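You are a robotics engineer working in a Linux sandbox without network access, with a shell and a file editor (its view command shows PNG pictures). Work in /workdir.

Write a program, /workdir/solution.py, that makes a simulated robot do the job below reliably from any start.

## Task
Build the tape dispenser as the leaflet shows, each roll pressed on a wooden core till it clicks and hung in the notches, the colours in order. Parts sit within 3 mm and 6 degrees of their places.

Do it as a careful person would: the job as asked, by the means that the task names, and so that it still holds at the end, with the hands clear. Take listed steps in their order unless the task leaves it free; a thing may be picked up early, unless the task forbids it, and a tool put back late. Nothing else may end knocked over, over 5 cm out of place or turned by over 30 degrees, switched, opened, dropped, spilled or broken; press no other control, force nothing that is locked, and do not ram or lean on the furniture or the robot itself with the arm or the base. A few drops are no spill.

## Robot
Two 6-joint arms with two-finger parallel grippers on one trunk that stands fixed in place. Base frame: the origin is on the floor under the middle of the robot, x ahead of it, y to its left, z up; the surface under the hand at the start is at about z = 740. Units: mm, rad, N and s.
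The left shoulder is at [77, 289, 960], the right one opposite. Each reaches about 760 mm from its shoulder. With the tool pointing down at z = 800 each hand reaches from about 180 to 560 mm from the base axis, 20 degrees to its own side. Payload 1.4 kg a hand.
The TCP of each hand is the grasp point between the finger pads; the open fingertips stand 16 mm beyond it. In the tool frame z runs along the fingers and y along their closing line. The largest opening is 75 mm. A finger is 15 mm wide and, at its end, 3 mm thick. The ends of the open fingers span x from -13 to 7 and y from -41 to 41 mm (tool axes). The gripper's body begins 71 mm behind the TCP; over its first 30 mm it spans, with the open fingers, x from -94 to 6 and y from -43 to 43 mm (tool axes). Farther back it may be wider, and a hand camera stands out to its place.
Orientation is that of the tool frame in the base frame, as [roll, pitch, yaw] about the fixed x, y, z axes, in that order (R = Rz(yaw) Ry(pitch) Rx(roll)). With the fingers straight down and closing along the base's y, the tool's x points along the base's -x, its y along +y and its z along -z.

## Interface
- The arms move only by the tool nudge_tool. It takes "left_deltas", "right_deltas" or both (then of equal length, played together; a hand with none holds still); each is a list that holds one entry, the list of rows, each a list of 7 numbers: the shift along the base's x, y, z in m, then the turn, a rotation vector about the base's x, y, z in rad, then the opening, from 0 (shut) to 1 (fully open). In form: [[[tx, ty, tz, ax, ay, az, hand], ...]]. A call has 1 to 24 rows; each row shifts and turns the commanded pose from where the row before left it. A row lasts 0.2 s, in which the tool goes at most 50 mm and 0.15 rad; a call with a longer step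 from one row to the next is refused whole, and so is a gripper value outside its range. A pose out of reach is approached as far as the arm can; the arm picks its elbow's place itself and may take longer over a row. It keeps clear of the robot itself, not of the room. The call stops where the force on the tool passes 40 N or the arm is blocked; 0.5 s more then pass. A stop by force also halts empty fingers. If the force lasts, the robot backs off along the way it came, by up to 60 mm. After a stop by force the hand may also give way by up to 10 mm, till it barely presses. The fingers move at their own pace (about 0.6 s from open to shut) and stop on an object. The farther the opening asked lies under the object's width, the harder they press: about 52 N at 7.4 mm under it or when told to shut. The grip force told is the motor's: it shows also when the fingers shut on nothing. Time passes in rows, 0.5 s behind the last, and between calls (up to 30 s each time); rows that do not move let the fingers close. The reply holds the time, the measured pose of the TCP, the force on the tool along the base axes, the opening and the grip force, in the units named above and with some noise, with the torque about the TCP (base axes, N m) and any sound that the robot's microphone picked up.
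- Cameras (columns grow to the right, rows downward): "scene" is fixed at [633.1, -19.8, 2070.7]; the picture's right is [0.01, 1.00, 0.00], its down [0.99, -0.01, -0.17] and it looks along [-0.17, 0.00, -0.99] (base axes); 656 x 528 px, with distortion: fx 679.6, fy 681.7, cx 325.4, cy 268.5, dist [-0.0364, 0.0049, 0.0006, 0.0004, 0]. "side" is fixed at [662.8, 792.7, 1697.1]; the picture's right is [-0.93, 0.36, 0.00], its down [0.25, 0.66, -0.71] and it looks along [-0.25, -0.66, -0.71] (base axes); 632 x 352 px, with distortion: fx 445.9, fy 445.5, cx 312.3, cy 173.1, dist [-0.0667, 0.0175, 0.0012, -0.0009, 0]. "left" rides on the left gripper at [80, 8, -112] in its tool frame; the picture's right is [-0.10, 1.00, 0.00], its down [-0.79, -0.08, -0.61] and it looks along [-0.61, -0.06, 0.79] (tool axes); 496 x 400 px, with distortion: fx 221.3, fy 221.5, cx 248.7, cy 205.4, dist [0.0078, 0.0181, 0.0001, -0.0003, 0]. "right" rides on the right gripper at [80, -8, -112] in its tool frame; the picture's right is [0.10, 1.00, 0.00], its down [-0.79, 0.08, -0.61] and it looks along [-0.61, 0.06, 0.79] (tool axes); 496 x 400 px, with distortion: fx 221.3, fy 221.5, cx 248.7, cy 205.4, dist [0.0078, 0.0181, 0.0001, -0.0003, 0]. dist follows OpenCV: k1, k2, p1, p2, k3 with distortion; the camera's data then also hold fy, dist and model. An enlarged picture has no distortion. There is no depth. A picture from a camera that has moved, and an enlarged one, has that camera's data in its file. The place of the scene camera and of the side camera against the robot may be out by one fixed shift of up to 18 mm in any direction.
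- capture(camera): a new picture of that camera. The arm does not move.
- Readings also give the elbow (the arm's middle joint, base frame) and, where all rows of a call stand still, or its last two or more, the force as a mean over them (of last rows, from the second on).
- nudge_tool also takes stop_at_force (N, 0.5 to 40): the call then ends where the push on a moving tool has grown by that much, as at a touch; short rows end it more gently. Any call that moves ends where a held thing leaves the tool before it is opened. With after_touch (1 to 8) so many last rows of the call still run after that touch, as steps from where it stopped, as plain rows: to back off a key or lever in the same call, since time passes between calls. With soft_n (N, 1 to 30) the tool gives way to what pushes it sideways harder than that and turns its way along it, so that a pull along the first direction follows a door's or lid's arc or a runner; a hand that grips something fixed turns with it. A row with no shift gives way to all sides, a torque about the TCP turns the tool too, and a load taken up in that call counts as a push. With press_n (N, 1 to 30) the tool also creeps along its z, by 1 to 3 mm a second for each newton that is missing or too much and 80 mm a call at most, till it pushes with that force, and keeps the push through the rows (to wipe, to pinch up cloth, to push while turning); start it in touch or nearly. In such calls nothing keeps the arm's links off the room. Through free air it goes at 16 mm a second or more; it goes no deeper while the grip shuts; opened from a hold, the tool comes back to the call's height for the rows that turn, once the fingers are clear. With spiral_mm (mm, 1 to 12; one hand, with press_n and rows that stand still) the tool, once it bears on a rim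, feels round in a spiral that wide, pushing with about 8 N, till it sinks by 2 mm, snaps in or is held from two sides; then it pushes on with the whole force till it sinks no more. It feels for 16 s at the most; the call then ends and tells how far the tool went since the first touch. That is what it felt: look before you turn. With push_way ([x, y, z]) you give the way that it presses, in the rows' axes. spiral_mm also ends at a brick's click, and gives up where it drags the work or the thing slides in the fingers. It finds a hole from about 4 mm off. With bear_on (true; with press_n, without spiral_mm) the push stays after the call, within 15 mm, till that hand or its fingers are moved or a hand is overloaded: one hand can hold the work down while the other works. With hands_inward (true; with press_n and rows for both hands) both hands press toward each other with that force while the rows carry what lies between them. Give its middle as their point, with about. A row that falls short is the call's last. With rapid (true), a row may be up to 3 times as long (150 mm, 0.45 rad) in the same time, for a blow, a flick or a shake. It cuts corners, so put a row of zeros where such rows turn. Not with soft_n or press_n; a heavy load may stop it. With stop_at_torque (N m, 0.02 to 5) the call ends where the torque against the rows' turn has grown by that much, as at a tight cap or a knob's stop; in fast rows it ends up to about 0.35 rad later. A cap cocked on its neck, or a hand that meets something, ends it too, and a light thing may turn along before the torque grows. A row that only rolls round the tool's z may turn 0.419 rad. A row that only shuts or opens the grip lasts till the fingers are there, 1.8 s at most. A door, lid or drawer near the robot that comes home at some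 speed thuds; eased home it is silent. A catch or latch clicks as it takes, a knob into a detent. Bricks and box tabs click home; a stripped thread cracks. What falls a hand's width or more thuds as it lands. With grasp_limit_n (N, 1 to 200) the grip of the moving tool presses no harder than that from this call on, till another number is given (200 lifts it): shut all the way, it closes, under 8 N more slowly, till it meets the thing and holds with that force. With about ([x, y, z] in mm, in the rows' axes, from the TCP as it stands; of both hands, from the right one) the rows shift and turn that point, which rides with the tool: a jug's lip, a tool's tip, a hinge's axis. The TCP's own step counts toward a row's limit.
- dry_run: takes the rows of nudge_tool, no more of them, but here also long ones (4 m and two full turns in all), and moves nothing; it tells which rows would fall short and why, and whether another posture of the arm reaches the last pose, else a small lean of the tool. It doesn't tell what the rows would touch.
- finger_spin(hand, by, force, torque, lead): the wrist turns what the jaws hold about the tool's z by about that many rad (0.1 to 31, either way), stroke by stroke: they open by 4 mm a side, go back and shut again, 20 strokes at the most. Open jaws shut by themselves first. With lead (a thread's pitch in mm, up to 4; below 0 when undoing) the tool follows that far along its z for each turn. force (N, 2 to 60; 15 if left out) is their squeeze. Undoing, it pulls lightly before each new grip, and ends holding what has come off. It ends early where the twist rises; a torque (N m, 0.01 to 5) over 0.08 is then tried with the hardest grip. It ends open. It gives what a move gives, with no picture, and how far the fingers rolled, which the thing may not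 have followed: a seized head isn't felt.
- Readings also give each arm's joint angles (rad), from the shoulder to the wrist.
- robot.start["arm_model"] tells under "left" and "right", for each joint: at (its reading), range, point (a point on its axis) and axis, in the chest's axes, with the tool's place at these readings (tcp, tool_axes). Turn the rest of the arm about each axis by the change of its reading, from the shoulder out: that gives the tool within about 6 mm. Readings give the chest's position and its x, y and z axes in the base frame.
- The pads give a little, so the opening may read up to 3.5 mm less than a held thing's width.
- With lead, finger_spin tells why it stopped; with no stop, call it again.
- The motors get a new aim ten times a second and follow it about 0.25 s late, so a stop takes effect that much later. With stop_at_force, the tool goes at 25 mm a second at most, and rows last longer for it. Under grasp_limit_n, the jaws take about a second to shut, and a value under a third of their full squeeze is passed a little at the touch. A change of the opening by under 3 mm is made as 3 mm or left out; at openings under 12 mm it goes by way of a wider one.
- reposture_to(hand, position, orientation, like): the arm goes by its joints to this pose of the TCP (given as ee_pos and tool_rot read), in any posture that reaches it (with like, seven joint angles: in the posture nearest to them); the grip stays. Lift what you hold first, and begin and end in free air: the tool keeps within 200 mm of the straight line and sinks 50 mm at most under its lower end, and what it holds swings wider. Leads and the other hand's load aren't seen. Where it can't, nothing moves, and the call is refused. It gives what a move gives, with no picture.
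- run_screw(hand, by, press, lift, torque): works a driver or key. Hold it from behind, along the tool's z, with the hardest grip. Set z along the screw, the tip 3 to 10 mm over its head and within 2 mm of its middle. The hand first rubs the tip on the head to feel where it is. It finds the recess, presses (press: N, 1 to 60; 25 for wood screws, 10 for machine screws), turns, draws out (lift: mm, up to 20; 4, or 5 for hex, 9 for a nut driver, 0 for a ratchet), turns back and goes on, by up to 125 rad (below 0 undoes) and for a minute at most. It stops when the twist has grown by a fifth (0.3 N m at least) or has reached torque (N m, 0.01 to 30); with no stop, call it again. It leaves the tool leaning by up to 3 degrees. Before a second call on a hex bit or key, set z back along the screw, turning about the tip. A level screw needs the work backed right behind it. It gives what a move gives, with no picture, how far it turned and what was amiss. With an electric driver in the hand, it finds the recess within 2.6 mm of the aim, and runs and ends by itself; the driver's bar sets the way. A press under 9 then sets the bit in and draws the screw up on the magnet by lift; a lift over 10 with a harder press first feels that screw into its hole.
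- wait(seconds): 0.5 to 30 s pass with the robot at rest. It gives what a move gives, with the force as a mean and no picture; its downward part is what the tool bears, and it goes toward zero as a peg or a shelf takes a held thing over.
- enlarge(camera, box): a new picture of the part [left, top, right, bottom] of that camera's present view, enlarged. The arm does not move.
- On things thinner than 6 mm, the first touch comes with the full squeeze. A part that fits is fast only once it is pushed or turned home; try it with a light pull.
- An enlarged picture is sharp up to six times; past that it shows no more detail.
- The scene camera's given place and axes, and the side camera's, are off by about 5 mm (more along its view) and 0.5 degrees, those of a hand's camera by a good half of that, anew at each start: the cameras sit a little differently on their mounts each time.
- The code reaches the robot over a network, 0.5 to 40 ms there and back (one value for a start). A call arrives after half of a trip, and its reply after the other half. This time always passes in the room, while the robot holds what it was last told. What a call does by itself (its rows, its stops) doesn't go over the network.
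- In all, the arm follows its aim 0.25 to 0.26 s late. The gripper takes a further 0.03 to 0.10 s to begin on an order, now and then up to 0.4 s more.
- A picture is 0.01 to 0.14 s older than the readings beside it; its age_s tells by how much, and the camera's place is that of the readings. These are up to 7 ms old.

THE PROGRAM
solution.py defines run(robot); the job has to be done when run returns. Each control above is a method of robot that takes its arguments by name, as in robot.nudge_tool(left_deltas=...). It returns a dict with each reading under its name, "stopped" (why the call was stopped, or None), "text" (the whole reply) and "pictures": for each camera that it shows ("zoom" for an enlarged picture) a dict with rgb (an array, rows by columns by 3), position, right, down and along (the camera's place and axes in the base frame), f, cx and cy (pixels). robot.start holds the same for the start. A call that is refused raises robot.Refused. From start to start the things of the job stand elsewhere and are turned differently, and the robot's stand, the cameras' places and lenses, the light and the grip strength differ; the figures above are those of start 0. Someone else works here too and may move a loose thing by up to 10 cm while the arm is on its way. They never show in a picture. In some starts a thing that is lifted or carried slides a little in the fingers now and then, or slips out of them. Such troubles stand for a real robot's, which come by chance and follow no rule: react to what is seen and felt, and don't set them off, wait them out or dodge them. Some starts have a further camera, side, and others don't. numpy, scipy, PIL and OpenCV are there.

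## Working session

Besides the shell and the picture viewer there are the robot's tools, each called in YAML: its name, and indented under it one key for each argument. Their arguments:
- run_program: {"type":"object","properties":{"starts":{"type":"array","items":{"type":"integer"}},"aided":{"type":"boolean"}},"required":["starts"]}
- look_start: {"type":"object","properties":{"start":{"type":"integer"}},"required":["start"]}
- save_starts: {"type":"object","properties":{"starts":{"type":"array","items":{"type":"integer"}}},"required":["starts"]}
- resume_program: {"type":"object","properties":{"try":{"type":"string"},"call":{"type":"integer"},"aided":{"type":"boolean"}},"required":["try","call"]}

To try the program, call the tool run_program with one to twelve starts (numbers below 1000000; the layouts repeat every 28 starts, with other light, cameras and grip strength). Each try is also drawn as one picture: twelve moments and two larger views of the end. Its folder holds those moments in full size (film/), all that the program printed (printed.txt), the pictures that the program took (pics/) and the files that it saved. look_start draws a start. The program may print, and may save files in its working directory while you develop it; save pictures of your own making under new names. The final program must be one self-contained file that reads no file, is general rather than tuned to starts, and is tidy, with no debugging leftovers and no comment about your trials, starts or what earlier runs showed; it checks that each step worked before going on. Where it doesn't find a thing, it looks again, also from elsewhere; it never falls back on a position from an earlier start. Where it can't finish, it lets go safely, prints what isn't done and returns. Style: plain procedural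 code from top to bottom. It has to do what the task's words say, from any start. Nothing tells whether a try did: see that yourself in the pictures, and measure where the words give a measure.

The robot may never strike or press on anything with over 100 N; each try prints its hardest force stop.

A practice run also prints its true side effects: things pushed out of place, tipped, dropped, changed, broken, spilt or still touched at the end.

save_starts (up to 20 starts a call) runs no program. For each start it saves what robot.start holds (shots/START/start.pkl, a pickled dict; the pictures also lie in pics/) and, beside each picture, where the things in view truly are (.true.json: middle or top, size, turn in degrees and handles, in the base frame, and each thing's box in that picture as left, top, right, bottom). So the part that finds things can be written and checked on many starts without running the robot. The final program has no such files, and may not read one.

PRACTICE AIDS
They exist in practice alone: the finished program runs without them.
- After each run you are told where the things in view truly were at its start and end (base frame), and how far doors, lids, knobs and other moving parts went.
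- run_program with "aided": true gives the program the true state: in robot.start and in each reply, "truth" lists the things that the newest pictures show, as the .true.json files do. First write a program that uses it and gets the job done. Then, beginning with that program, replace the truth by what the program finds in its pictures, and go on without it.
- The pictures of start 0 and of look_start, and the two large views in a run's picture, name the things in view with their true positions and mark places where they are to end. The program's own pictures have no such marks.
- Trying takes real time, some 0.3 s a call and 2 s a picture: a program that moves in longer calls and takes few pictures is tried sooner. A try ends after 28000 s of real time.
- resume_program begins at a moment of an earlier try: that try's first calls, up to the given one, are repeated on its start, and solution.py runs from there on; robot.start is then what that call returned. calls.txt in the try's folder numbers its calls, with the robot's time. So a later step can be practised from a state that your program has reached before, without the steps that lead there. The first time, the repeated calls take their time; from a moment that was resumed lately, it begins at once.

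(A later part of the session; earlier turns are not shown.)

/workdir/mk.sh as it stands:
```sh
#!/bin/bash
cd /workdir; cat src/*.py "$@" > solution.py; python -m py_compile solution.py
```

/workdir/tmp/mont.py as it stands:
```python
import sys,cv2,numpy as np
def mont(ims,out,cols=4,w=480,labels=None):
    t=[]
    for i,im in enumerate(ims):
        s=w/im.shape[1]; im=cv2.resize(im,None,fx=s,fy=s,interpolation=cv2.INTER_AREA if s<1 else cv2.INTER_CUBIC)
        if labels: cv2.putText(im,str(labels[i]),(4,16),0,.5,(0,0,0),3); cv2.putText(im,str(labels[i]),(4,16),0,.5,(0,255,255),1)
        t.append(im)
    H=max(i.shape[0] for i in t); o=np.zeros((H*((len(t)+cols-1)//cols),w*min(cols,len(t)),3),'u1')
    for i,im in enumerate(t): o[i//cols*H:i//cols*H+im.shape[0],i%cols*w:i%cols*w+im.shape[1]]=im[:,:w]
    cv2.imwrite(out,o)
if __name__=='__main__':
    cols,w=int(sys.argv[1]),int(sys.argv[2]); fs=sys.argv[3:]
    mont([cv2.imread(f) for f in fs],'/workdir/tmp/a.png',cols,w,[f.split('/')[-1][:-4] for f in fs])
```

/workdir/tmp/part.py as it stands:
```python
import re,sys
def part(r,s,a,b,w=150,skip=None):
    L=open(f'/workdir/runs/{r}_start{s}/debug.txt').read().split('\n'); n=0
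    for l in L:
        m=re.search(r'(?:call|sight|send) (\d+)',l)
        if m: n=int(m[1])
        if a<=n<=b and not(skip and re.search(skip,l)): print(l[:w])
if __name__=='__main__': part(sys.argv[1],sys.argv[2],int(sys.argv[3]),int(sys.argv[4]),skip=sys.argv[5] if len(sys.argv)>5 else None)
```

View /workdir/runs/037_start1008/film.png

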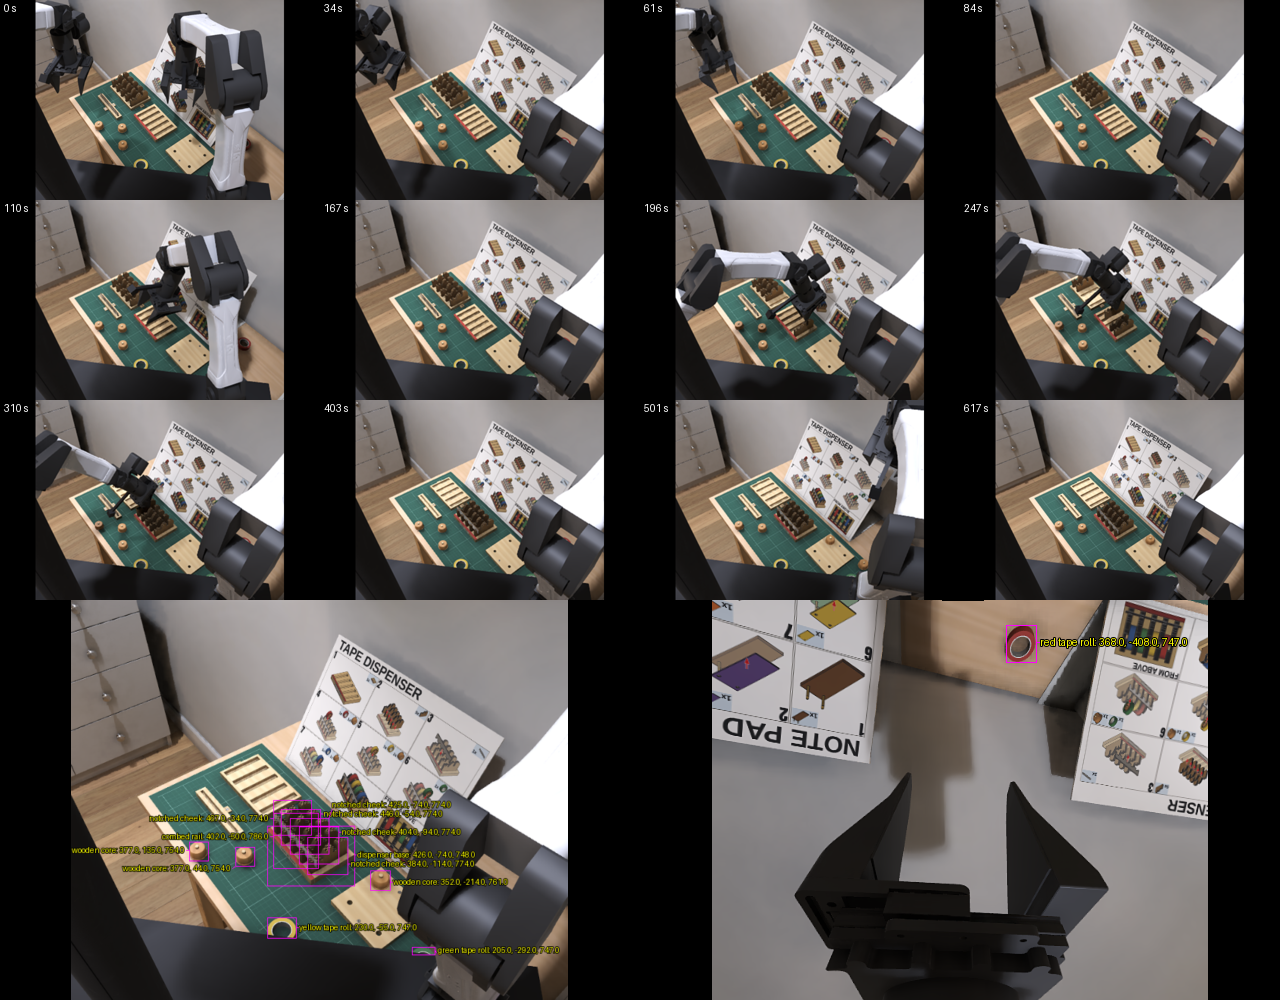

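```bash
cd /workdir; cat src/d_arm.py
```

```text
# ---------------------------------------------------------------- the arms: what is read, and what is true

JOINT_DOUBT = np.array([1.5, 1.2, 1.5, 2.0, 2.0, 2.0]) * 1e-3
# Per joint: offset of the reading, sag per N m, play under load, play against the last way of turning.
LINK_MEAN = np.r_[np.zeros(6), 0, 0.001, 0.001, 0.006, 0.002, 0, np.zeros(6), -0.003, np.full(5, -0.0007)]
LINK_DOUBT = np.r_[np.full(6, 0.04), 1e-6, 0.002, 0.002, np.full(3, 0.005), 1e-6, np.full(5, 0.002), np.full(6, 0.001)]
STAND_DOUBT, EYE_DOUBT = np.array([15, 15, 6, 0.015, 0.015, 0.02]), np.array([3, 3, 3, 0.005, 0.005, 0.005])
FRICTION = np.array([0.005, 0.014, 0.007, 0.006, 0.006, 0.006])
LAG_MEAN, LAG_DOUBT = np.r_[0, -0.004, np.zeros(4), FRICTION], np.diag(np.tile(FRICTION / 3, 2) ** 2)


def new_arm(name, start):
    """An arm as read at the start, with a first guess of where its shoulder and its camera sit."""
    side = 1.0 if name == 'left' else -1.0
    arm = SimpleNamespace(name=name, side=side, motors=None, slack=np.zeros(6), link_fit=LINK_MEAN.copy(),
                          drift=np.zeros(6), views=[], opening=FULL_OPENING, held=None, grip=None, in_hand=None, heard='',
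                          lag=LAG_MEAN, lag_doubt=LAG_DOUBT.copy(), aim=None,
                          eye_doubt=EYE_DOUBT, doubt=np.diag(np.r_[LINK_DOUBT, STAND_DOUBT, EYE_DOUBT] ** 2))
    read_arm(arm, start)
    arm.lens = prepare(start['pictures'][name])
    arm.shoulder = arm.first_shoulder = shift(60, 300 * side, 960 - TABLE_HEIGHT)
    arm.rest = resting_place(arm, start['pictures']['scene']['position'])
    arm.eye = arm.first_eye = inverse(chain(side, arm.motors)[0]) @ arm.lens.told
    return arm


def read_arm(arm, reply):
    """Takes the motors' angles from a reply, sharpened by the finer reading of the tool's place."""
    motors = np.array(reply[arm.name + '_joint angles'], float)[[0, 1, 3, 4, 5, 6]]
    tool, points, axes = chain(arm.side, motors)
    read = pose(Rotation.from_euler('xyz', reply[arm.name + '_tool_rot']).as_matrix(), reply[arm.name + '_ee_pos'])
    weights = np.array([0.01, 0.01, 0.01, 1, 1, 1])
    motors += np.linalg.lstsq(np.r_[jacobian(points, axes, tool[:3, 3]) * weights[:, None], np.eye(6)],
                              np.r_[gap(read, tool) * weights, np.zeros(6)], rcond=None)[0]
    if arm.motors is not None:
        arm.slack = np.clip(arm.slack + (motors - arm.motors) / 0.004, -1, 1)
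    arm.motors, arm.width = motors, reply[arm.name + '_grip_width']


def link_terms(arm, motors, slack):
    load = gravity_load(arm.side, motors)
    return np.array([np.ones(6), load, np.tanh(load / 0.05), slack])


def link_error(arm, terms):
    return (arm.link_fit.reshape(4, 6) * terms).sum(0)


def links_now(arm):
    """The true angles of the links."""
    return arm.motors + link_error(arm, link_terms(arm, arm.motors, arm.slack)) + arm.drift


def stand(arm):
    """The base frame, as far as this arm goes, in the frame of the mat."""
    return arm.shoulder @ shift(-60, -300 * arm.side, -960)


def arm_chain(arm, links):
    frame = stand(arm)
    tool, points, axes = chain(arm.side, links)
    return frame @ tool, apply(frame, points), axes @ frame[:3, :3].T


def tool_now(arm):
    return arm_chain(arm, links_now(arm))[0]


def leeway(arm, links):
    """How far the joints are from their stops, and the elbow from being straight."""
    motors = links - arm.link_fit[:6]
    return min((motors - JOINT_LOW).min(), (JOINT_HIGH - motors).min(), (min(links[2], motors[2]) - STRAIGHT) / 2)


def links_for(arm, tool, margin=0.01):
    """The links' angles for a true pose of the tool, or None where it is out of reach."""
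    links = joints_for(arm.side, inverse(stand(arm)) @ tool)
    return links if links is not None and leeway(arm, links) > margin else None


def camera_model(arm, motors, terms):
    """Where the hand's camera is expected, how that depends on the fitted figures, and the scatter left."""
    tool, points, axes = arm_chain(arm, motors + link_error(arm, terms))
    camera = tool @ arm.eye
    by_joint = jacobian(points, axes, camera[:3, 3])
    J = np.hstack([np.tile(by_joint, 4) * terms.ravel(), lever(camera[:3, 3] - arm.shoulder[:3, 3]),
                   np.kron(np.eye(2), tool[:3, :3]) @ lever(arm.eye[:3, 3])])
    return camera, J, by_joint * JOINT_DOUBT ** 2 @ by_joint.T + np.diag([0.3] * 3 + [0.001] * 3) ** 2


def calibrate(arm):
    """Fits the joints' errors and the places of shoulder and camera to all views of the grid so far."""
    prior = np.r_[LINK_DOUBT, STAND_DOUBT, arm.eye_doubt] ** -2.0
    for round_number in range(4 if len(arm.views) < 12 else 1):
        off = np.r_[arm.link_fit - LINK_MEAN, gap(arm.shoulder, arm.first_shoulder),
                    gap(arm.eye @ inverse(arm.first_eye), np.eye(4))]
        H, pull = np.diag(prior), -prior * off
        for view in arm.views:
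            camera, J, scatter = camera_model(arm, view.motors, view.terms)
            error, weight = gap(view.camera, camera), np.linalg.inv(scatter + view.doubt)
            if round_number > 1 or len(arm.views) >= 12:
                weight /= 1 + error @ weight @ error / 40
            H, pull = H + J.T @ weight @ J, pull + J.T @ weight @ error
        arm.doubt = np.linalg.inv(H)
        step = arm.doubt @ pull
        arm.link_fit = arm.link_fit + step[:24]
        arm.shoulder, arm.eye = twist(arm.shoulder, step[24:30]), twist(np.eye(4), step[30:]) @ arm.eye


def sight(arm, points=None):
    """A picture of the hand's camera, enlarged around the points; the grid in it corrects the arm's pose."""
    terms = link_terms(arm, arm.motors, arm.slack)
    guess, J, scatter = camera_model(arm, arm.motors, terms)
    box, arm.lens.pose = None, guess
    if points is not None:
        pixels = np.clip(project(arm.lens, points), 0, arm.lens.size)
        half = np.clip(np.max(np.ptp(pixels, axis=0) / arm.lens.size) / 2 + 0.06, 0.3, 0.5) * arm.lens.size
        middle = np.clip((pixels.min(0) + pixels.max(0)) / 2, half, arm.lens.size - half)
        box = np.r_[middle - half, middle + half]
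    picture = photograph(arm.name, box)
    picture.hand = hand_solids(guess @ inverse(arm.eye), arm.width)
    grid = localise(picture, grid_lines(picture), guess, J @ arm.doubt @ J.T + scatter)
    picture.support = grid.count if grid else 0
    if picture.support > 300:
        arm.views = [view for view in arm.views if np.abs(view.motors - arm.motors).max() > 0.1
                     or view.terms[3, 0] * terms[3, 0] < 0][-50:]
        arm.views.append(SimpleNamespace(motors=arm.motors, terms=terms, camera=grid.camera, doubt=grid.doubt))
        calibrate(arm)
    if not picture.support:
        picture.pose = tool_now(arm) @ arm.eye
    take_bearing(arm, picture)
    return picture


def take_bearing(arm, picture):
    """Puts the arm, and what it holds, where its camera is in a picture just taken."""
    picture.tool, arm.drift = picture.pose @ inverse(arm.eye), np.zeros(6)
    tool, joints, axes = arm_chain(arm, links_now(arm))
    weights = np.array([1, 1, 1, 200, 200, 200])
    by_joint = jacobian(joints, axes, tool[:3, 3]) * weights[:, None]
    arm.drift = np.linalg.solve(by_joint.T @ by_joint + 100 * np.eye(6), by_joint.T @ (gap(picture.tool, tool) * weights))
    picture.hand = hand_solids(picture.tool, arm.width) + arm_solids(partner(arm))
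    if arm.held:
        arm.held.pose = picture.tool @ arm.in_hand


def partner(arm):
    return job.arms[arm is job.arms[0]]


# ---------------------------------------------------------------- moving

STILL = np.array([0.5, 0.6, 0.8, 1.3, 1.8, 3.0]) * 1e-3
STIFFNESS = np.array([80.0, 80.0, 80.0, 40.0, 10.0, 10.0])
LAG_SCATTER, AIM_SCATTER = np.array([1.5, 1.5, 2.0, 2.0, 2.0, 2.0]) * 1e-3, np.array([0.5] * 3 + [0.002] * 3)


def reset_aim(arm):
    """Tells the arm to stay where it is, so that the commanded pose, on which all rows build, is known."""
    arm.aim = chain(arm.side, arm.motors)[0]
    try:
        read_arm(arm, job.robot.reposture_to(hand=arm.name, position=arm.aim[:3, 3].tolist(),
                                             orientation=Rotation.from_matrix(arm.aim[:3, :3]).as_euler('xyz').tolist(),
                                             like=np.insert(arm.motors, 2, 0).tolist()))
    except job.robot.Refused:
        arm.lag_doubt[:6, :6] += np.diag(FRICTION ** 2)


def check_grip(arm):
    """Tells by the fingers' opening whether the held thing is there."""
    if abs(arm.width - arm.grip.width + 1) > 1.2 + 0.06 * arm.grip.width:
        thing, arm.held = arm.held, None
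        thing.lost = thing.fallen = True
        raise Trouble(f'the {thing.name} is not in the {arm.name} hand')


def send(arm, aims):
    """Plays commanded poses as rows. Returns why the robot stopped, or None."""
    rows, last = [], arm.aim
    for aim in aims:
        for step in between(last, aim, 48, 0.14):
            x = gap(step, last)
            rows.append([*(x[:3] / 1000).tolist(), *x[3:].tolist(), float(arm.opening / FULL_OPENING)])
            last = step
    arm.heard, stopped = '', None
    for first in range(0, len(rows), 24):
        if not stopped:
            try:
                reply = job.robot.nudge_tool(**{arm.name + '_deltas': [rows[first:first + 24]]})
            except job.robot.Refused as refusal:
                reset_aim(arm)
                raise Trouble(f'a move of the {arm.name} arm is refused') from refusal
            read_arm(arm, reply)
            arm.heard, stopped = arm.heard + reply['text'], reply['stopped'] or 'out of reach' in reply['text']
    arm.aim = last
    if stopped:
        reset_aim(arm)
    if arm.held:
        arm.held.pose = tool_now(arm) @ arm.in_hand
        check_grip(arm)
    return stopped


def learn_lag(arm, missed, moving, travelled):
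    """Updates each joint's offset and friction by how far it stopped from where it should."""
    tool, points, axes = chain(arm.side, arm.motors)
    by_aim = np.linalg.pinv(jacobian(points, axes, tool[:3, 3]) / AIM_SCATTER[:, None])
    moved, doubt = moving != 0, arm.lag_doubt + np.diag(np.tile(0.03 * FRICTION ** 2, 2)) * (travelled + 0.03)
    rows, scatter = np.c_[np.eye(6), np.diag(moving)][moved], (by_aim @ by_aim.T + np.diag(LAG_SCATTER ** 2))[moved][:, moved]
    weight = np.linalg.inv(rows @ doubt @ rows.T + scatter)
    gain = doubt @ rows.T @ weight / (1 + missed[moved] @ weight @ missed[moved] / 40)
    arm.lag, arm.lag_doubt = arm.lag + gain @ missed[moved], doubt - gain @ rows @ doubt
    arm.lag[6:] = np.clip(arm.lag[6:], 0.3 * FRICTION, 2.5 * FRICTION)


def follow(arm, path, learn=True, push=0.0):
    """Leads the links along a list of angles, commanding each motor ahead by its friction and its play.

    push is the torque that each joint is to give besides.
    """
    links, motors, slack, moving, aims = links_now(arm), arm.motors, arm.slack, np.zeros(6), []
    first = links
    for goal, torque in zip(path, push * np.ones((len(path), 6))):
        way = np.sign(goal - links) * (np.abs(goal - links) > STILL)
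        links, slack, moving = np.where(way, goal, links), np.where(way, way, slack), np.where(way, way, moving)
        wanted = links - arm.drift - link_error(arm, link_terms(arm, links - arm.link_fit[:6], slack))
        motors = np.where(moving, wanted, motors)
        aims.append(np.clip(motors + arm.lag[:6] + moving * arm.lag[6:] + torque / STIFFNESS, JOINT_LOW, JOINT_HIGH))
        aims[-1][2] = max(aims[-1][2], STRAIGHT - 0.05)
    stopped = send(arm, [chain(arm.side, aim)[0] for aim in aims])
    if learn and not stopped and moving.any():
        learn_lag(arm, motors - arm.motors, moving, min(np.linalg.norm((links - first)[1:]), 1.0))
    return stopped


def straight_path(arm, goal, step):
    """Link angles along a straight line to a true pose of the tool; the last 4 mm go slowly."""
    start = tool_now(arm)
    x = gap(goal, start)
    length = max(np.linalg.norm(x[:3]), 150 * np.linalg.norm(x[3:]), 1e-6)
    left = [length - way for way in np.arange(step, length - 4, step)] + [min(length, 4) * k for k in (0.9, 0.5, 0.2, 0)]
    path = [links_for(arm, twist(start, x * (1 - rest / length)), -0.03) for rest in left]
    if any(links is None for links in path):
        raise Trouble(f'the {arm.name} hand cannot reach its goal')
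    return path


def glide(arm, goal, step=10.0):
    """Moves the tool along a straight line to a true pose. After a wide miss the joints' lag is learnt afresh."""
    lag = arm.lag
    follow(arm, straight_path(arm, goal, step))
    if np.linalg.norm(gap(tool_now(arm), goal)[:3]) > 7:
        arm.lag, arm.lag_doubt = (lag + LAG_MEAN) / 2, LAG_DOUBT.copy()
        reset_aim(arm)


def settle(arm, goal, point, tolerance):
    """Nudges the tool till a point of it is read near its place; the tolerance, along the goal's axes, widens as it goes."""
    for widening in np.linspace(1, 3, 9):
        x = gap(inverse(goal) @ tool_now(arm) @ shift(*point), shift(*point))
        if np.linalg.norm(x[:3] / tolerance) < widening and np.linalg.norm(x[3:]) < 0.015 * widening:
            break
        glide(arm, goal)


def set_opening(arm, opening):
    """Moves the fingers, with the motors of the arm relieved."""
    arm.opening = float(np.clip(opening, 0, FULL_OPENING))
    if send(arm, [chain(arm.side, arm.motors + arm.lag[:6])[0]] * 2):
        send(arm, [arm.aim] * 2)


# ---------------------------------------------------------------- keeping clear

def hand_balls(opening):
    fingers = FINGER_BALLS + (0, opening / 2, 0, 0)
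    return np.r_[fingers, fingers * (1, -1, 1, 1), BODY_BALLS]


def limb_solid(start, end, hinge, shape=LIMB):
    along = (end - start) / np.linalg.norm(end - start)
    return new_thing('arm', shape, pose(np.c_[hinge, np.cross(along, hinge), along], start))


def arm_solids(arm, links=None, opening=None):
    """The hand and the arm as things to keep clear of."""
    tool, joints, axes = arm_chain(arm, links_now(arm) if links is None else links)
    solids = hand_solids(tool, arm.width if opening is None else opening) + [new_thing('camera', EYE_MOUNT, tool)]
    solids.append(limb_solid(joints[4], joints[4] + arm.side * axes[4], axes[1], WRIST))
    return solids + [limb_solid(start, end, axes[1]) for start, end in (joints[1:3], joints[2:4])]


def room_for(points, radii, things):
    """The least gap between balls and the things, or the table."""
    least, middle = (points[:, 2] - radii).min(), points.mean(0)
    reach = (np.linalg.norm(points - middle, axis=1) + radii).max()
    for thing in things:
        centre = apply(thing.pose, thing.shape.middle)
        if np.linalg.norm(centre - middle) < reach + thing.shape.radius + 30:
            near = np.linalg.norm(points - centre, axis=1) - radii < thing.shape.radius + min(least, 60)
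            if near.any():
                least = min(least, (distance(thing, points[near]) - radii[near]).min())
    return least


def clearance(arm, links, opening, things, load=None, floor=0.0):
    """The least gap between hand or arm and the things; load is points carried, in the tool's frame."""
    tool, joints, axes = arm_chain(arm, links)
    balls = hand_balls(opening)
    if load is not None:
        balls = np.r_[balls, np.c_[load, np.full(len(load), 2.0)]]
    points = apply(tool, balls[:, :3])
    limb = np.r_[np.linspace(joints[2], joints[3], 6), joints[4] + np.outer((0, 62), arm.side * axes[4])]
    as_read, joints, axes = chain(arm.side, links - arm.link_fit[:6])
    body = [new_thing('trunk', TRUNK, np.eye(4)), limb_solid(joints[1], joints[2], axes[1])]
    return min(room_for(points, balls[:, 3], things), room_for(limb, np.full(len(limb), 48.0), things),
               (points[:, 2] - balls[:, 3]).min() - floor, room_for(apply(as_read, balls[:, :3]), balls[:, 3], body))


def strides(first, last):
    """How many rows an arm takes between two sets of angles."""
    return np.max(np.abs(last - first) * (18, 18, 16, 12, 11, 9))


def sweep(first, last):
    count = int(strides(first, last)) + 1
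    return [first + (last - first) * k / count for k in range(1, count + 1)]


def raised(arm, links, lift):
    """The same pose of the tool, higher up, and as much nearer or farther as the arm needs."""
    tool = arm_chain(arm, links)[0]
    outward = tool[:2, 3] - arm.shoulder[:2, 3]
    for back in (0, 20, 40, -30, 70, -60, 100):
        higher = links_for(arm, shift(*(-back * outward / np.linalg.norm(outward)), lift) @ tool)
        if higher is not None:
            return higher
    return links


def detour(start, goal, free):
    """Stops on a way between two sets of angles, found by growing random trees from both ends; or None."""
    rng, trees = np.random.default_rng(0), ([[start]], [[goal]])
    for side in (0, 1) * 1500:
        way = trees[side][rng.integers(len(trees[side]))]
        way = way + [np.clip(way[-1] + rng.normal(0, rng.uniform(0.05, 0.4), 6), JOINT_LOW + 0.15, JOINT_HIGH - 0.15)]
        if way[-1][2] > STRAIGHT + 0.1 and free(*way[-2:]):
            trees[side].append(way)
            rest = min(trees[1 - side], key=lambda other: strides(other[-1], way[-1]))
            if free(way[-1], rest[-1]):
                stops = rest + way[::-1] if side else way + rest[::-1]
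                for index in range(len(stops) - 2, 0, -1):
                    if free(stops[index - 1], stops[index + 1]):
                        del stops[index]
                return stops
    return None


def route(arm, goal):
    """Stops, as link angles, on a way to goal above all loose things; or None."""
    start, things = links_now(arm), others(arm.held) + arm_solids(partner(arm))
    load = apply(arm.in_hand, arm.held.shape.skin) if arm.held else None
    opening = max(arm.width, arm.opening)
    ends = [(end, clearance(arm, end, opening, things, load, 35) - 2) for end in (start, goal)]

    def free(first, last, widening=3.0):
        return all(clearance(arm, links, opening, things, load, 35)
                   > min(14, *(room + widening * strides(links, end) for end, room in ends)) for links in sweep(first, last))

    high = np.array([0, -0.1, 1.65, 1.45, np.pi / 2, 0])
    vias = [[]] + [[raised(arm, start, a), raised(arm, goal, b)]
                   for a, b in ((30, 30), (60, 0), (0, 60), (70, 70), (130, 50), (50, 130), (140, 140))]
    vias += [[raised(arm, start, lift), high + start * (1, 0, 0, 0, 0, 0), high + goal * (1, 0, 0, 0, 0, 0),
              raised(arm, goal, lift)] for lift in (40, 100)]
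    for via in vias:
        if all(map(free, [start, *via], [*via, goal])):
            return [start, *via, goal]
    return detour(start, goal, free) or detour(start, goal, lambda first, last: free(first, last, 0.7))


def travel(arm, goal):
    """Takes the arm through free air to the given link angles, slowing down at each stop on the way."""
    for _ in range(3):
        stops, path = None if goal is None else route(arm, goal), []
        if stops is None:
            raise Trouble(f'the {arm.name} arm finds no free way')
        arm.drift = np.zeros(6)
        for first, last in zip(stops, stops[1:]):
            leg = sweep(first, last)
            step = (last - first) / len(leg)
            path += [first + 0.35 * step, *leg[:-1], last - 0.3 * step, last - 0.08 * step]
        if not follow(arm, path + [goal]):
            x = gap(tool_now(arm), arm_chain(arm, goal)[0])
            if np.linalg.norm(x[:3]) < 15 and np.linalg.norm(x[3:]) < 0.07:
                return
            reset_aim(arm)
    raise Trouble(f'the {arm.name} arm is held up on its way')


def resting_place(arm, eye):
    """The angles with which the arm, folded away to its own side, hides least of the bench from that eye."""
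    spots = apply(stand(arm), plane_points((200, -400), (700, 300), 40, TABLE_HEIGHT).reshape(-1, 3))
    postures = [np.array([-swing, -0.3, 1.6, 1.45, np.pi / 2, 0.0]) for swing in (1.0, 1.3, 1.6, 0.6, 2.0)]
    hidden = [np.any([hides(solid, spots, apply(stand(arm), eye)) for solid in arm_solids(arm, links)], axis=0).mean()
              for links in postures]
    return postures[int(np.argmin(hidden + 0.01 * np.arange(len(postures))))]


def park(arm):
    """Takes the arm out of the other's way and the scene camera's view."""
    if np.abs(arm.motors - arm.rest).max() > 0.1:
        travel(arm, arm.rest + arm.link_fit[:6])


def mat_agreement(picture, slip):
    """How much of a picture shows the mat where it should, were its camera shifted by slip."""
    moved = SimpleNamespace(**{**vars(picture), 'pose': slip @ picture.pose, 'hand': []})
    pixels = plane_points((8, 8), picture.size - 8, 8)[..., :2].reshape(-1, 2)
    ways = rays(picture, pixels) @ picture.pose[:3, :3].T
    spots = moved.pose[:3, 3] + ways * (picture.pose[2, 3] / np.maximum(-ways[:, 2:], 0.05))
    expected = np.all((spots[:, :2] > MAT_LOW) & (spots[:, :2] < MAT_HIGH), axis=1)
    expected[expected] = in_view(moved, spots[expected], others())
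    return expected @ (2 * sample(mat_mask(picture), pixels) - 1)


def count_squares(arm, pictures):
    """The grid repeats itself; the outline of the mat tells whether the arm's views are a square out."""
    slips = [shift(x, y) for x in (0, -50, 50) for y in (0, -50, 50)]
    slip = max(slips, key=lambda slip: sum(mat_agreement(picture, slip) for picture in pictures[:5]) - 20 * slip[:2, 3].any())
    if slip[:2, 3].any():
        for view in arm.views:
            view.camera = slip @ view.camera
        for picture in pictures:
            for placed in [picture] + picture.hand[:3]:
                placed.pose = slip @ placed.pose
        calibrate(arm)
        arm.drift = np.zeros(6)


def gauge_fingers(arm, pictures):
    """Fixes the camera's place in the hand by where its pictures show the open fingers."""
    views = [SimpleNamespace(**{**vars(picture), 'pose': arm.first_eye, 'hand': []}) for picture in pictures]
    found = fit(new_thing('jaws', JAWS, np.eye(4)), views, EYE_DOUBT * (1.3, 1.3, 1.5, 1, 1, 1), blockers=[])
    if found.score > 0.55:
        arm.first_eye, arm.eye_doubt = inverse(found.pose) @ arm.first_eye, found.doubt * (0.3, 0.3, 0.3, 1, 1, 1)
        calibrate(arm)
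        arm.drift = np.zeros(6)


def survey(arm):
    """Looks at the grid from varied postures till the arm is calibrated. Returns the pictures."""
    rng, postures, pictures = np.random.default_rng(1), [], []
    for _ in range(3000):
        place = rng.uniform((0, -20, 120), (640, 170, 180))
        outward = np.arctan2(*(place - arm.shoulder[:3, 3])[1::-1])
        lean = pointing(outward + rng.uniform(-1.6, 1.6), rng.uniform(-0.5, 0.3)) @ rx(rng.uniform(-0.35, 0.35))
        camera, links = pose(lean, place) @ arm.eye, links_for(arm, pose(lean, place), 0.12)
        centre = camera[:2, 3] - camera[:2, 2] * camera[2, 3] / camera[2, 2]
        if links is not None and np.all((centre > MAT_LOW + 70) & (centre < MAT_HIGH - 70)) \
                and clearance(arm, links, FULL_OPENING, others()) > 50:
            postures.append(links)
        if len(postures) == 60:
            break
    visited = []
    park(partner(arm))
    while postures and len(arm.views) < 8 and len(visited) < 14:
        novelty = [min((np.linalg.norm(links - old) for old in visited), default=-np.linalg.norm(links[4:] - (1.57, 0)))
                   for links in postures]
        visited.append(postures.pop(int(np.argmax(novelty))))
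        travel(arm, visited[-1])
        pictures += [picture for picture in [sight(arm)] if picture.support]
        count_squares(arm, pictures)
    if len(arm.views) < 4:
        raise Trouble(f'the {arm.name} hand does not find the grid')
    gauge_fingers(arm, pictures)
    return pictures
```

```bash
cd /workdir; ./mk.sh dev/hook.py; sed -n 80,140p dev/hook.py
```

```text
        note('      send %d TROUBLE'%NC[0],'w %.1f'%arm.width,[l for l in arm.heard.split('\n') if 'stopped' in l or 'heard' in l],'tcp',tool_now(arm)[:3,3].round()); raise
    r=job.robot.last; aim=joints_for(arm.side,aims[-1])
    txt=[l for l in arm.heard.split('\n') if l.strip() and not l.startswith(('time_s','left_','right_','chest ','stops so far','left joints allow','right joints allow'))]
    F=np.array(r[arm.name+'_contact_force'])
    if aim is not None:
        lag=(aim-arm.motors)*1e3
        if VERBOSE or txt or st: note('      send %d %s lag'%(NC[0],arm.name[0]),lag.round().astype(int),'F',F.round().astype(int),'w %.1f'%arm.width,' | '.join(txt)[:150])
    LOG.append(dict(kind='send',n=NC[0],arm=arm.name,aim=aim,motors=arm.motors.copy(),F=F,M=r[arm.name+'_wrist_torque'],stopped=st,text=arm.heard if txt or st else '',lag=arm.lag.copy()))
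    return st
VERBOSE=False
def _traced(name,depth,after=None):
    g=globals()[name]
    def f(*a,**k):
        note('  '*depth+'%s %s  (call %d, t %.0f, real %.0f)'%(name,' '.join(str(getattr(x,'name',x)) for x in a if hasattr(x,'name') or isinstance(x,(str,float,int))),NC[0],RT[0],time.time()-T0))
        r=g(*a,**k)
        if after: note('  '*depth+' ->',after(r,*a))
        return r
    globals()[name]=f
for _n in('fit_part','press_roll','hang_roll','stand_core','search','place_base','put_down','look_again','drag','inspect','leave','search_near','find_fallen'):
    if _n in globals(): _traced(_n,0)
_traced('find_everything',0,lambda r,s:_register())
_ch=check_hold
def check_hold(arm,p,*a):
    r=_ch(arm,p,*a); note('      hold',_x(gap(arm.in_hand@arm.grip.tool,np.eye(4))),_err(arm.held,p.tool[:3,:3]),'SUSPECT'*int(r)); return r
_traced('pick',1,lambda r,th,arm,grip,spin:'tilt %d w %.1f in-hand %s'%(np.degrees(np.arccos(-tool_now(arm)[2,2])),arm.width,_x(gap(arm.in_hand@grip.tool,np.eye(4)))))
_traced('hand_over',1,lambda r,g,goals:'w %.1f in-hand %s'%(partner(g).width,_x(gap(partner(g).in_hand@partner(g).grip.tool,np.eye(4)))))
_traced('line_up',1,lambda r,arm,goal,*a:_x(offset(arm,goal)))
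_traced('bear_down',1,lambda r,arm,goal,*a:_x(offset(arm,goal))+' F %s'%np.round(job.robot.last[arm.name+'_contact_force']))
_traced('let_go',1); _traced('confirm',1)
_glide=glide
def glide(arm,goal,step=10.0):
    t=tool_now(arm); r=_glide(arm,goal,step); x=gap(tool_now(arm),goal); LOG.append(dict(kind='glide',miss=x,way=gap(goal,t),q=arm.motors.copy()))
    if np.linalg.norm(x[:3])>4: note('      glide %.0f q3 %.2f miss'%(np.linalg.norm(gap(goal,t)[:3]),arm.motors[2]),_x(x))
    return r
_leave=leave
def leave():
    _leave()
    if FINAL_LOOK:
        tiles=look_from_above(); LOG.append(dict(kind='final',things=[(t.name,_shape_name(t.shape),t.pose.copy()) for t in job.things]))
        note('final',' '.join('%s %.2f/%d'%(t.name[:5],f.score,f.seen) for t in others() if t.shape.grips for f in [_fit(t,tiles,play_of(t))]))
FINAL_LOOK=True
def dump(): pickle.dump(LOG,open('log.pkl','wb'))
_run=run
def run(robot):
    try: _run(_Robot(robot))
    except Exception: print(traceback.format_exc()[-(60 if 'given up' in traceback.format_exc() else 700):]); note(traceback.format_exc())
    note('END call %d t %.0f real %.0f cpu %.0f'%(NC[0],RT[0],time.time()-T0,time.process_time())); dump()
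```

run_program:
  starts: [1008]
  aided: true

```text
start 1008: the program ran to its end; ended at 591 s after 334 calls; force stops 15, the hardest at 47 N; side effects: none; picture: runs/038_start1008/film.png
truly, at the start (base frame, mm): dispenser base middle [426.0, -74.0, 748.0], turned -136.0 degrees; notched cheek middle [624.0, 107.0, 772.0], turned -135.0 degrees; notched cheek middle [598.0, 82.0, 772.0], turned -135.0 degrees; notched cheek middle [573.0, 57.0, 772.0], turned -135.0 degrees; notched cheek middle [547.0, 31.0, 772.0], turned -135.0 degrees; notched cheek middle [522.0, 6.0, 772.0], turned -135.0 degrees; combed rail middle [484.0, 124.0, 757.0], turned -135.0 degrees; wooden core middle [302.0, 24.0, 754.0], turned 118.0 degrees; wooden core middle [271.0, -331.0, 754.0], turned -2.0 degrees; wooden core middle [377.0, 44.0, 754.0], turned 98.0 degrees; wooden core middle [377.0, 135.0, 754.0], turned 51.0 degrees; red tape roll middle [368.0, -408.0, 747.0], turned 143.0 degrees; yellow tape roll middle [230.0, -55.0, 747.0], turned 105.0 degrees; green tape roll middle [205.0, -292.0, 747.0], turned -139.0 degrees; blue tape roll middle [187.0, -154.0, 747.0], turned -127.0 degrees; leaflet middle [558.0, -211.0, 873.0], turned -136.0 degrees
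truly, at the end (base frame, mm): dispenser base middle [425.0, -74.0, 748.0], turned -137.0 degrees; notched cheek middle [467.0, -34.0, 774.0], turned -137.0 degrees; notched cheek middle [446.0, -54.0, 774.0], turned -137.0 degrees; notched cheek middle [425.0, -74.0, 774.0], turned -137.0 degrees; notched cheek middle [404.0, -93.0, 774.0], turned -137.0 degrees; notched cheek middle [383.0, -113.0, 774.0], turned -136.0 degrees; combed rail middle [402.0, -50.0, 786.0], turned -137.0 degrees; wooden core middle [352.0, -214.0, 761.0], turned 78.0 degrees; wooden core middle [271.0, -331.0, 754.0], turned -2.0 degrees; wooden core middle [377.0, 44.0, 754.0], turned 98.0 degrees; wooden core middle [377.0, 135.0, 754.0], turned 51.0 degrees; red tape roll middle [368.0, -408.0, 747.0], turned 143.0 degrees; yellow tape roll middle [230.0, -55.0, 747.0], turned 105.0 degrees; green tape roll middle [205.0, -292.0, 747.0], turned -139.0 degrees; blue tape roll middle [187.0, -154.0, 747.0], turned -127.0 degrees; pink paper block middle [162.0, -404.0, 755.0], turned -136.0 degrees
[247] mishap: the right arm is held up on its way
[262] mishap: the right arm is held up on its way
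[278] mishap: the right arm is held up on its way
[294] mishap: the right arm is held up on its way
[310] mishap: the right arm is held up on its way
[326] mishap: the right arm is held up on its way
[334] not done: pressing the red roll onto a core, hanging the red roll, pressing the yellow roll onto a core, hanging the yellow roll, pressing the green roll onto a core, hanging the green roll, pressing the blue roll onto a core, hanging the blue roll
```

View /workdir/runs/037_start1008/film/10_501s.png

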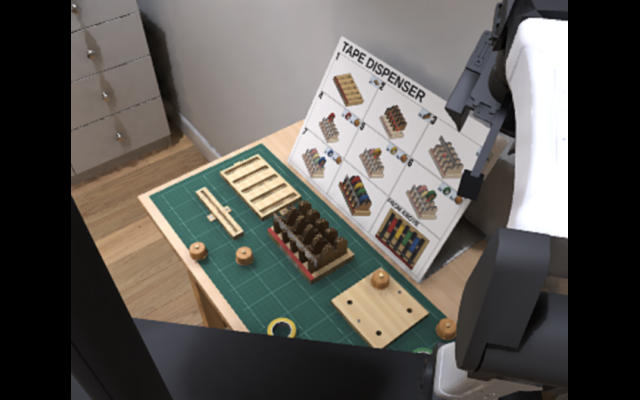

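```bash
cd /workdir; python tmp/part.py 038 1008 236 280 'fit |sight' | cut -c1-220; sed -n 1,60p tmp/lib.py
```

```text
  confirm right core  (call 237, t 421, real 469)
  pick red roll right  (call 238, t 421, real 470)
      send 243 r lag [ -22  322  104   80 -217 -299] F [-1  0  1] w 65.5 stopped in row 9 (right hand): the force on the tool passed its limit at 46 N
      send 245 r lag [ -16  285  121   55 -196 -269] F [-1  0  1] w 65.5 stopped in row 7 (right hand): the force on the tool passed its limit at 47 N
      send 247 r lag [ -20  279  127   54 -191 -277] F [ 0 -1  0] w 65.5 stopped in row 6 (right hand): the force on the tool passed its limit at 47 N
PRINT mishap: the right arm is held up on its way
look_again   (call 247, t 442, real 485)
search   (call 254, t 445, real 494)
press_roll red roll red  (call 254, t 445, real 494)
stand_core red roll  (call 254, t 445, real 494)
  pick red roll right  (call 254, t 445, real 494)
      send 258 r lag [   5  206   96 -164  -64 -108] F [0 0 1] w 65.5 stopped in row 18 (right hand): the force on the tool passed its limit at 43 N (
      send 260 r lag [ -19  235   85  -65 -119  -81] F [0 1 2] w 65.5 stopped in row 16 (right hand): the force on the tool passed its limit at 40 N (
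      send 261 r lag [ -23   87    1 -157   65   32] F [-15   8  19] w 64.4 the right forearm leant on something, up to 7 N
PRINT mishap: the right arm is held up on its way
look_again   (call 262, t 469, real 509)
search   (call 270, t 476, real 519)
press_roll red roll red  (call 270, t 476, real 519)
stand_core red roll  (call 270, t 476, real 519)
  pick red roll right  (call 270, t 476, real 520)
      send 274 r lag [ -35  197  106 -110  -33 -405] F [0 0 0] w 65.5 stopped in row 15 (right hand): the force on the tool passed its limit at 40 N (
      send 276 r lag [ 17 184  84 -79 -15 -49] F [-1  1  1] w 65.5 stopped in row 7 (right hand): the force on the tool passed its limit at 42 N (the 
PRINT mishap: the right arm is held up on its way
look_again   (call 278, t 497, real 534)
import sys,glob,pickle,json,time; sys.path.insert(0,'/workdir/tmp')
from mont import mont
for _f in sorted(glob.glob('/workdir/src/*.py')): exec(compile(open(_f).read(),_f,'exec'))
np.set_printoptions(precision=2,suppress=True,linewidth=200)
def load_start(s): return pickle.load(open(f'/workdir/shots/{s}/start.pkl','rb'))
def truths(s):
    th={}
    for f in glob.glob(f'/workdir/shots/{s%28}/pics/*.true.json'):
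        for t in json.load(open(f))['things']: th[(t['name'],tuple(t['centre']))]=t
    return list(th.values())
def bench_truth(s):
    r=[t for t in truths(s) if t['name']=='combed rail'][0]
    return flat(*r['centre'][:2],np.radians(r['yaw']),740)@shift(-125,-70)
def bgr(p): return np.clip(p.rgb[...,::-1],0,255).astype('u1').copy()
def ortho(p,low,high,step=1,z=0): return np.clip(sample(p.rgb,project(p,plane_points(low,high,step,z)))[::-1,:,::-1],0,255).astype('u1').copy()
def rect(p,O,U,V,ur,vr,res=.15,tick=5):
    us=np.arange(*ur,res);vs=np.arange(vr[1],vr[0],-res);A,B=np.meshgrid(us,vs)
    X=np.array(O,float)+A[...,None]*np.array(U,float)+B[...,None]*np.array(V,float)
    o=np.clip(sample(p.rgb,project(p,X))[...,::-1],0,255).astype('u1').copy()
    for a in np.arange(np.ceil(ur[0]/tick)*tick,ur[1],tick):
        for b in np.arange(np.ceil(vr[0]/tick)*tick,vr[1],tick):
            cv2.circle(o,(int(round((a-ur[0])/res)),int(round((vr[1]-b)/res))),1,(255,0,255),-1)
        if a%(2*tick)==0: cv2.putText(o,'%d'%a,(int((a-ur[0])/res)-10,o.shape[0]-3),0,.4,(255,0,255),1)
    for b in np.arange(np.ceil(vr[0]/tick)*tick,vr[1],tick):
        if b%(2*tick)==0: cv2.putText(o,'%d'%b,(0,int((vr[1]-b)/res)+4),0,.4,(255,0,255),1)
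    return o
def load_log(run,s=None):
    L=pickle.load(open(glob.glob(f'/workdir/runs/{run}*/log.pkl' if s is None else f'/workdir/runs/{run}_start{s}/log.pkl')[0],'rb'))
    for e in L:
        if 'pic' in e:
            p=e['pic']; p.rgb=cv2.imdecode(p.rgb,1)[...,::-1].astype('f4'); p.chroma=None; p.hand=hand_solids(p.pose@inverse(e['eye']),e['width']) if 'eye' in e else []
    return L
S15=[2,4,5,7,9,11,12,13,15,19,21,27]
def tiles_of(L): return [e['pic'] for e in L if e['kind']=='scene' and e['cam']=='scene'][1:7]
def mosaic(tiles,low=(-60,-60),high=(720,450),step=1,z=0):
    P=plane_points(low,high,step,z); out=np.zeros(P.shape[:2]+(3,),'f4'); best=np.full(P.shape[:2],0.)
    for p in tiles:
        px=project(p,P); d=np.minimum(px,p.size-1-px).min(-1); m=d>best; out[m]=sample(p.rgb,px)[m]; best[m]=d[m]
    return np.clip(out[::-1,:,::-1],0,255).astype('u1').copy()

def overlay(p,things,k=2,crop=None,blockers=None):
    im=cv2.resize(bgr(p),None,fx=k,fy=k,interpolation=cv2.INTER_CUBIC); allp=[]
    for t in things:
        if t.shape.edges is None: continue
        S=edge_samples(p,t.shape,t.pose,[b for b in (things if blockers is None else blockers) if b is not t])
        for q in S.pixels: cv2.circle(im,tuple(np.rint((q+.5)*k-.5).astype(int)),1,(255,0,255),-1)
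    if crop is not None:
        px=(project(p,apply(crop.pose,crop.shape.corners))+.5)*k; c=(px.min(0)+px.max(0))/2; r=np.ptp(px,axis=0).max()/2*1.3
        im=cv2.warpAffine(im,np.array([[1,0,r-c[0]],[0,1,r-c[1]]]).round(),(int(2*r),int(2*r)))
    return im
def scene_of(run,s):
    L=load_log(run,s); job.things=[]; job.scene=[e for e in L if e['kind']=='scene'][0]['pic']; T=tiles_of(L); find_mat(job.scene); refine_scene(T); return L,T

def things_of(e): return [new_thing(n,eval(s),p) for n,s,p in e['things'] if s]
def entry(L,n): return [e for e in L if e['kind']=='sight' and e['pic'].n==n][0]
def show(run,s,ns,cols=3,w=520,out='tmp/a.png',crop=None,k=2):
    L=load_log(run,s); ims=[]; lab=[]
    for n in ns:
        e=entry(L,n); p=e['pic']; TH=things_of(e)
        im=cv2.resize(bgr(p),None,fx=k,fy=k,interpolation=cv2.INTER_CUBIC); last=None
```

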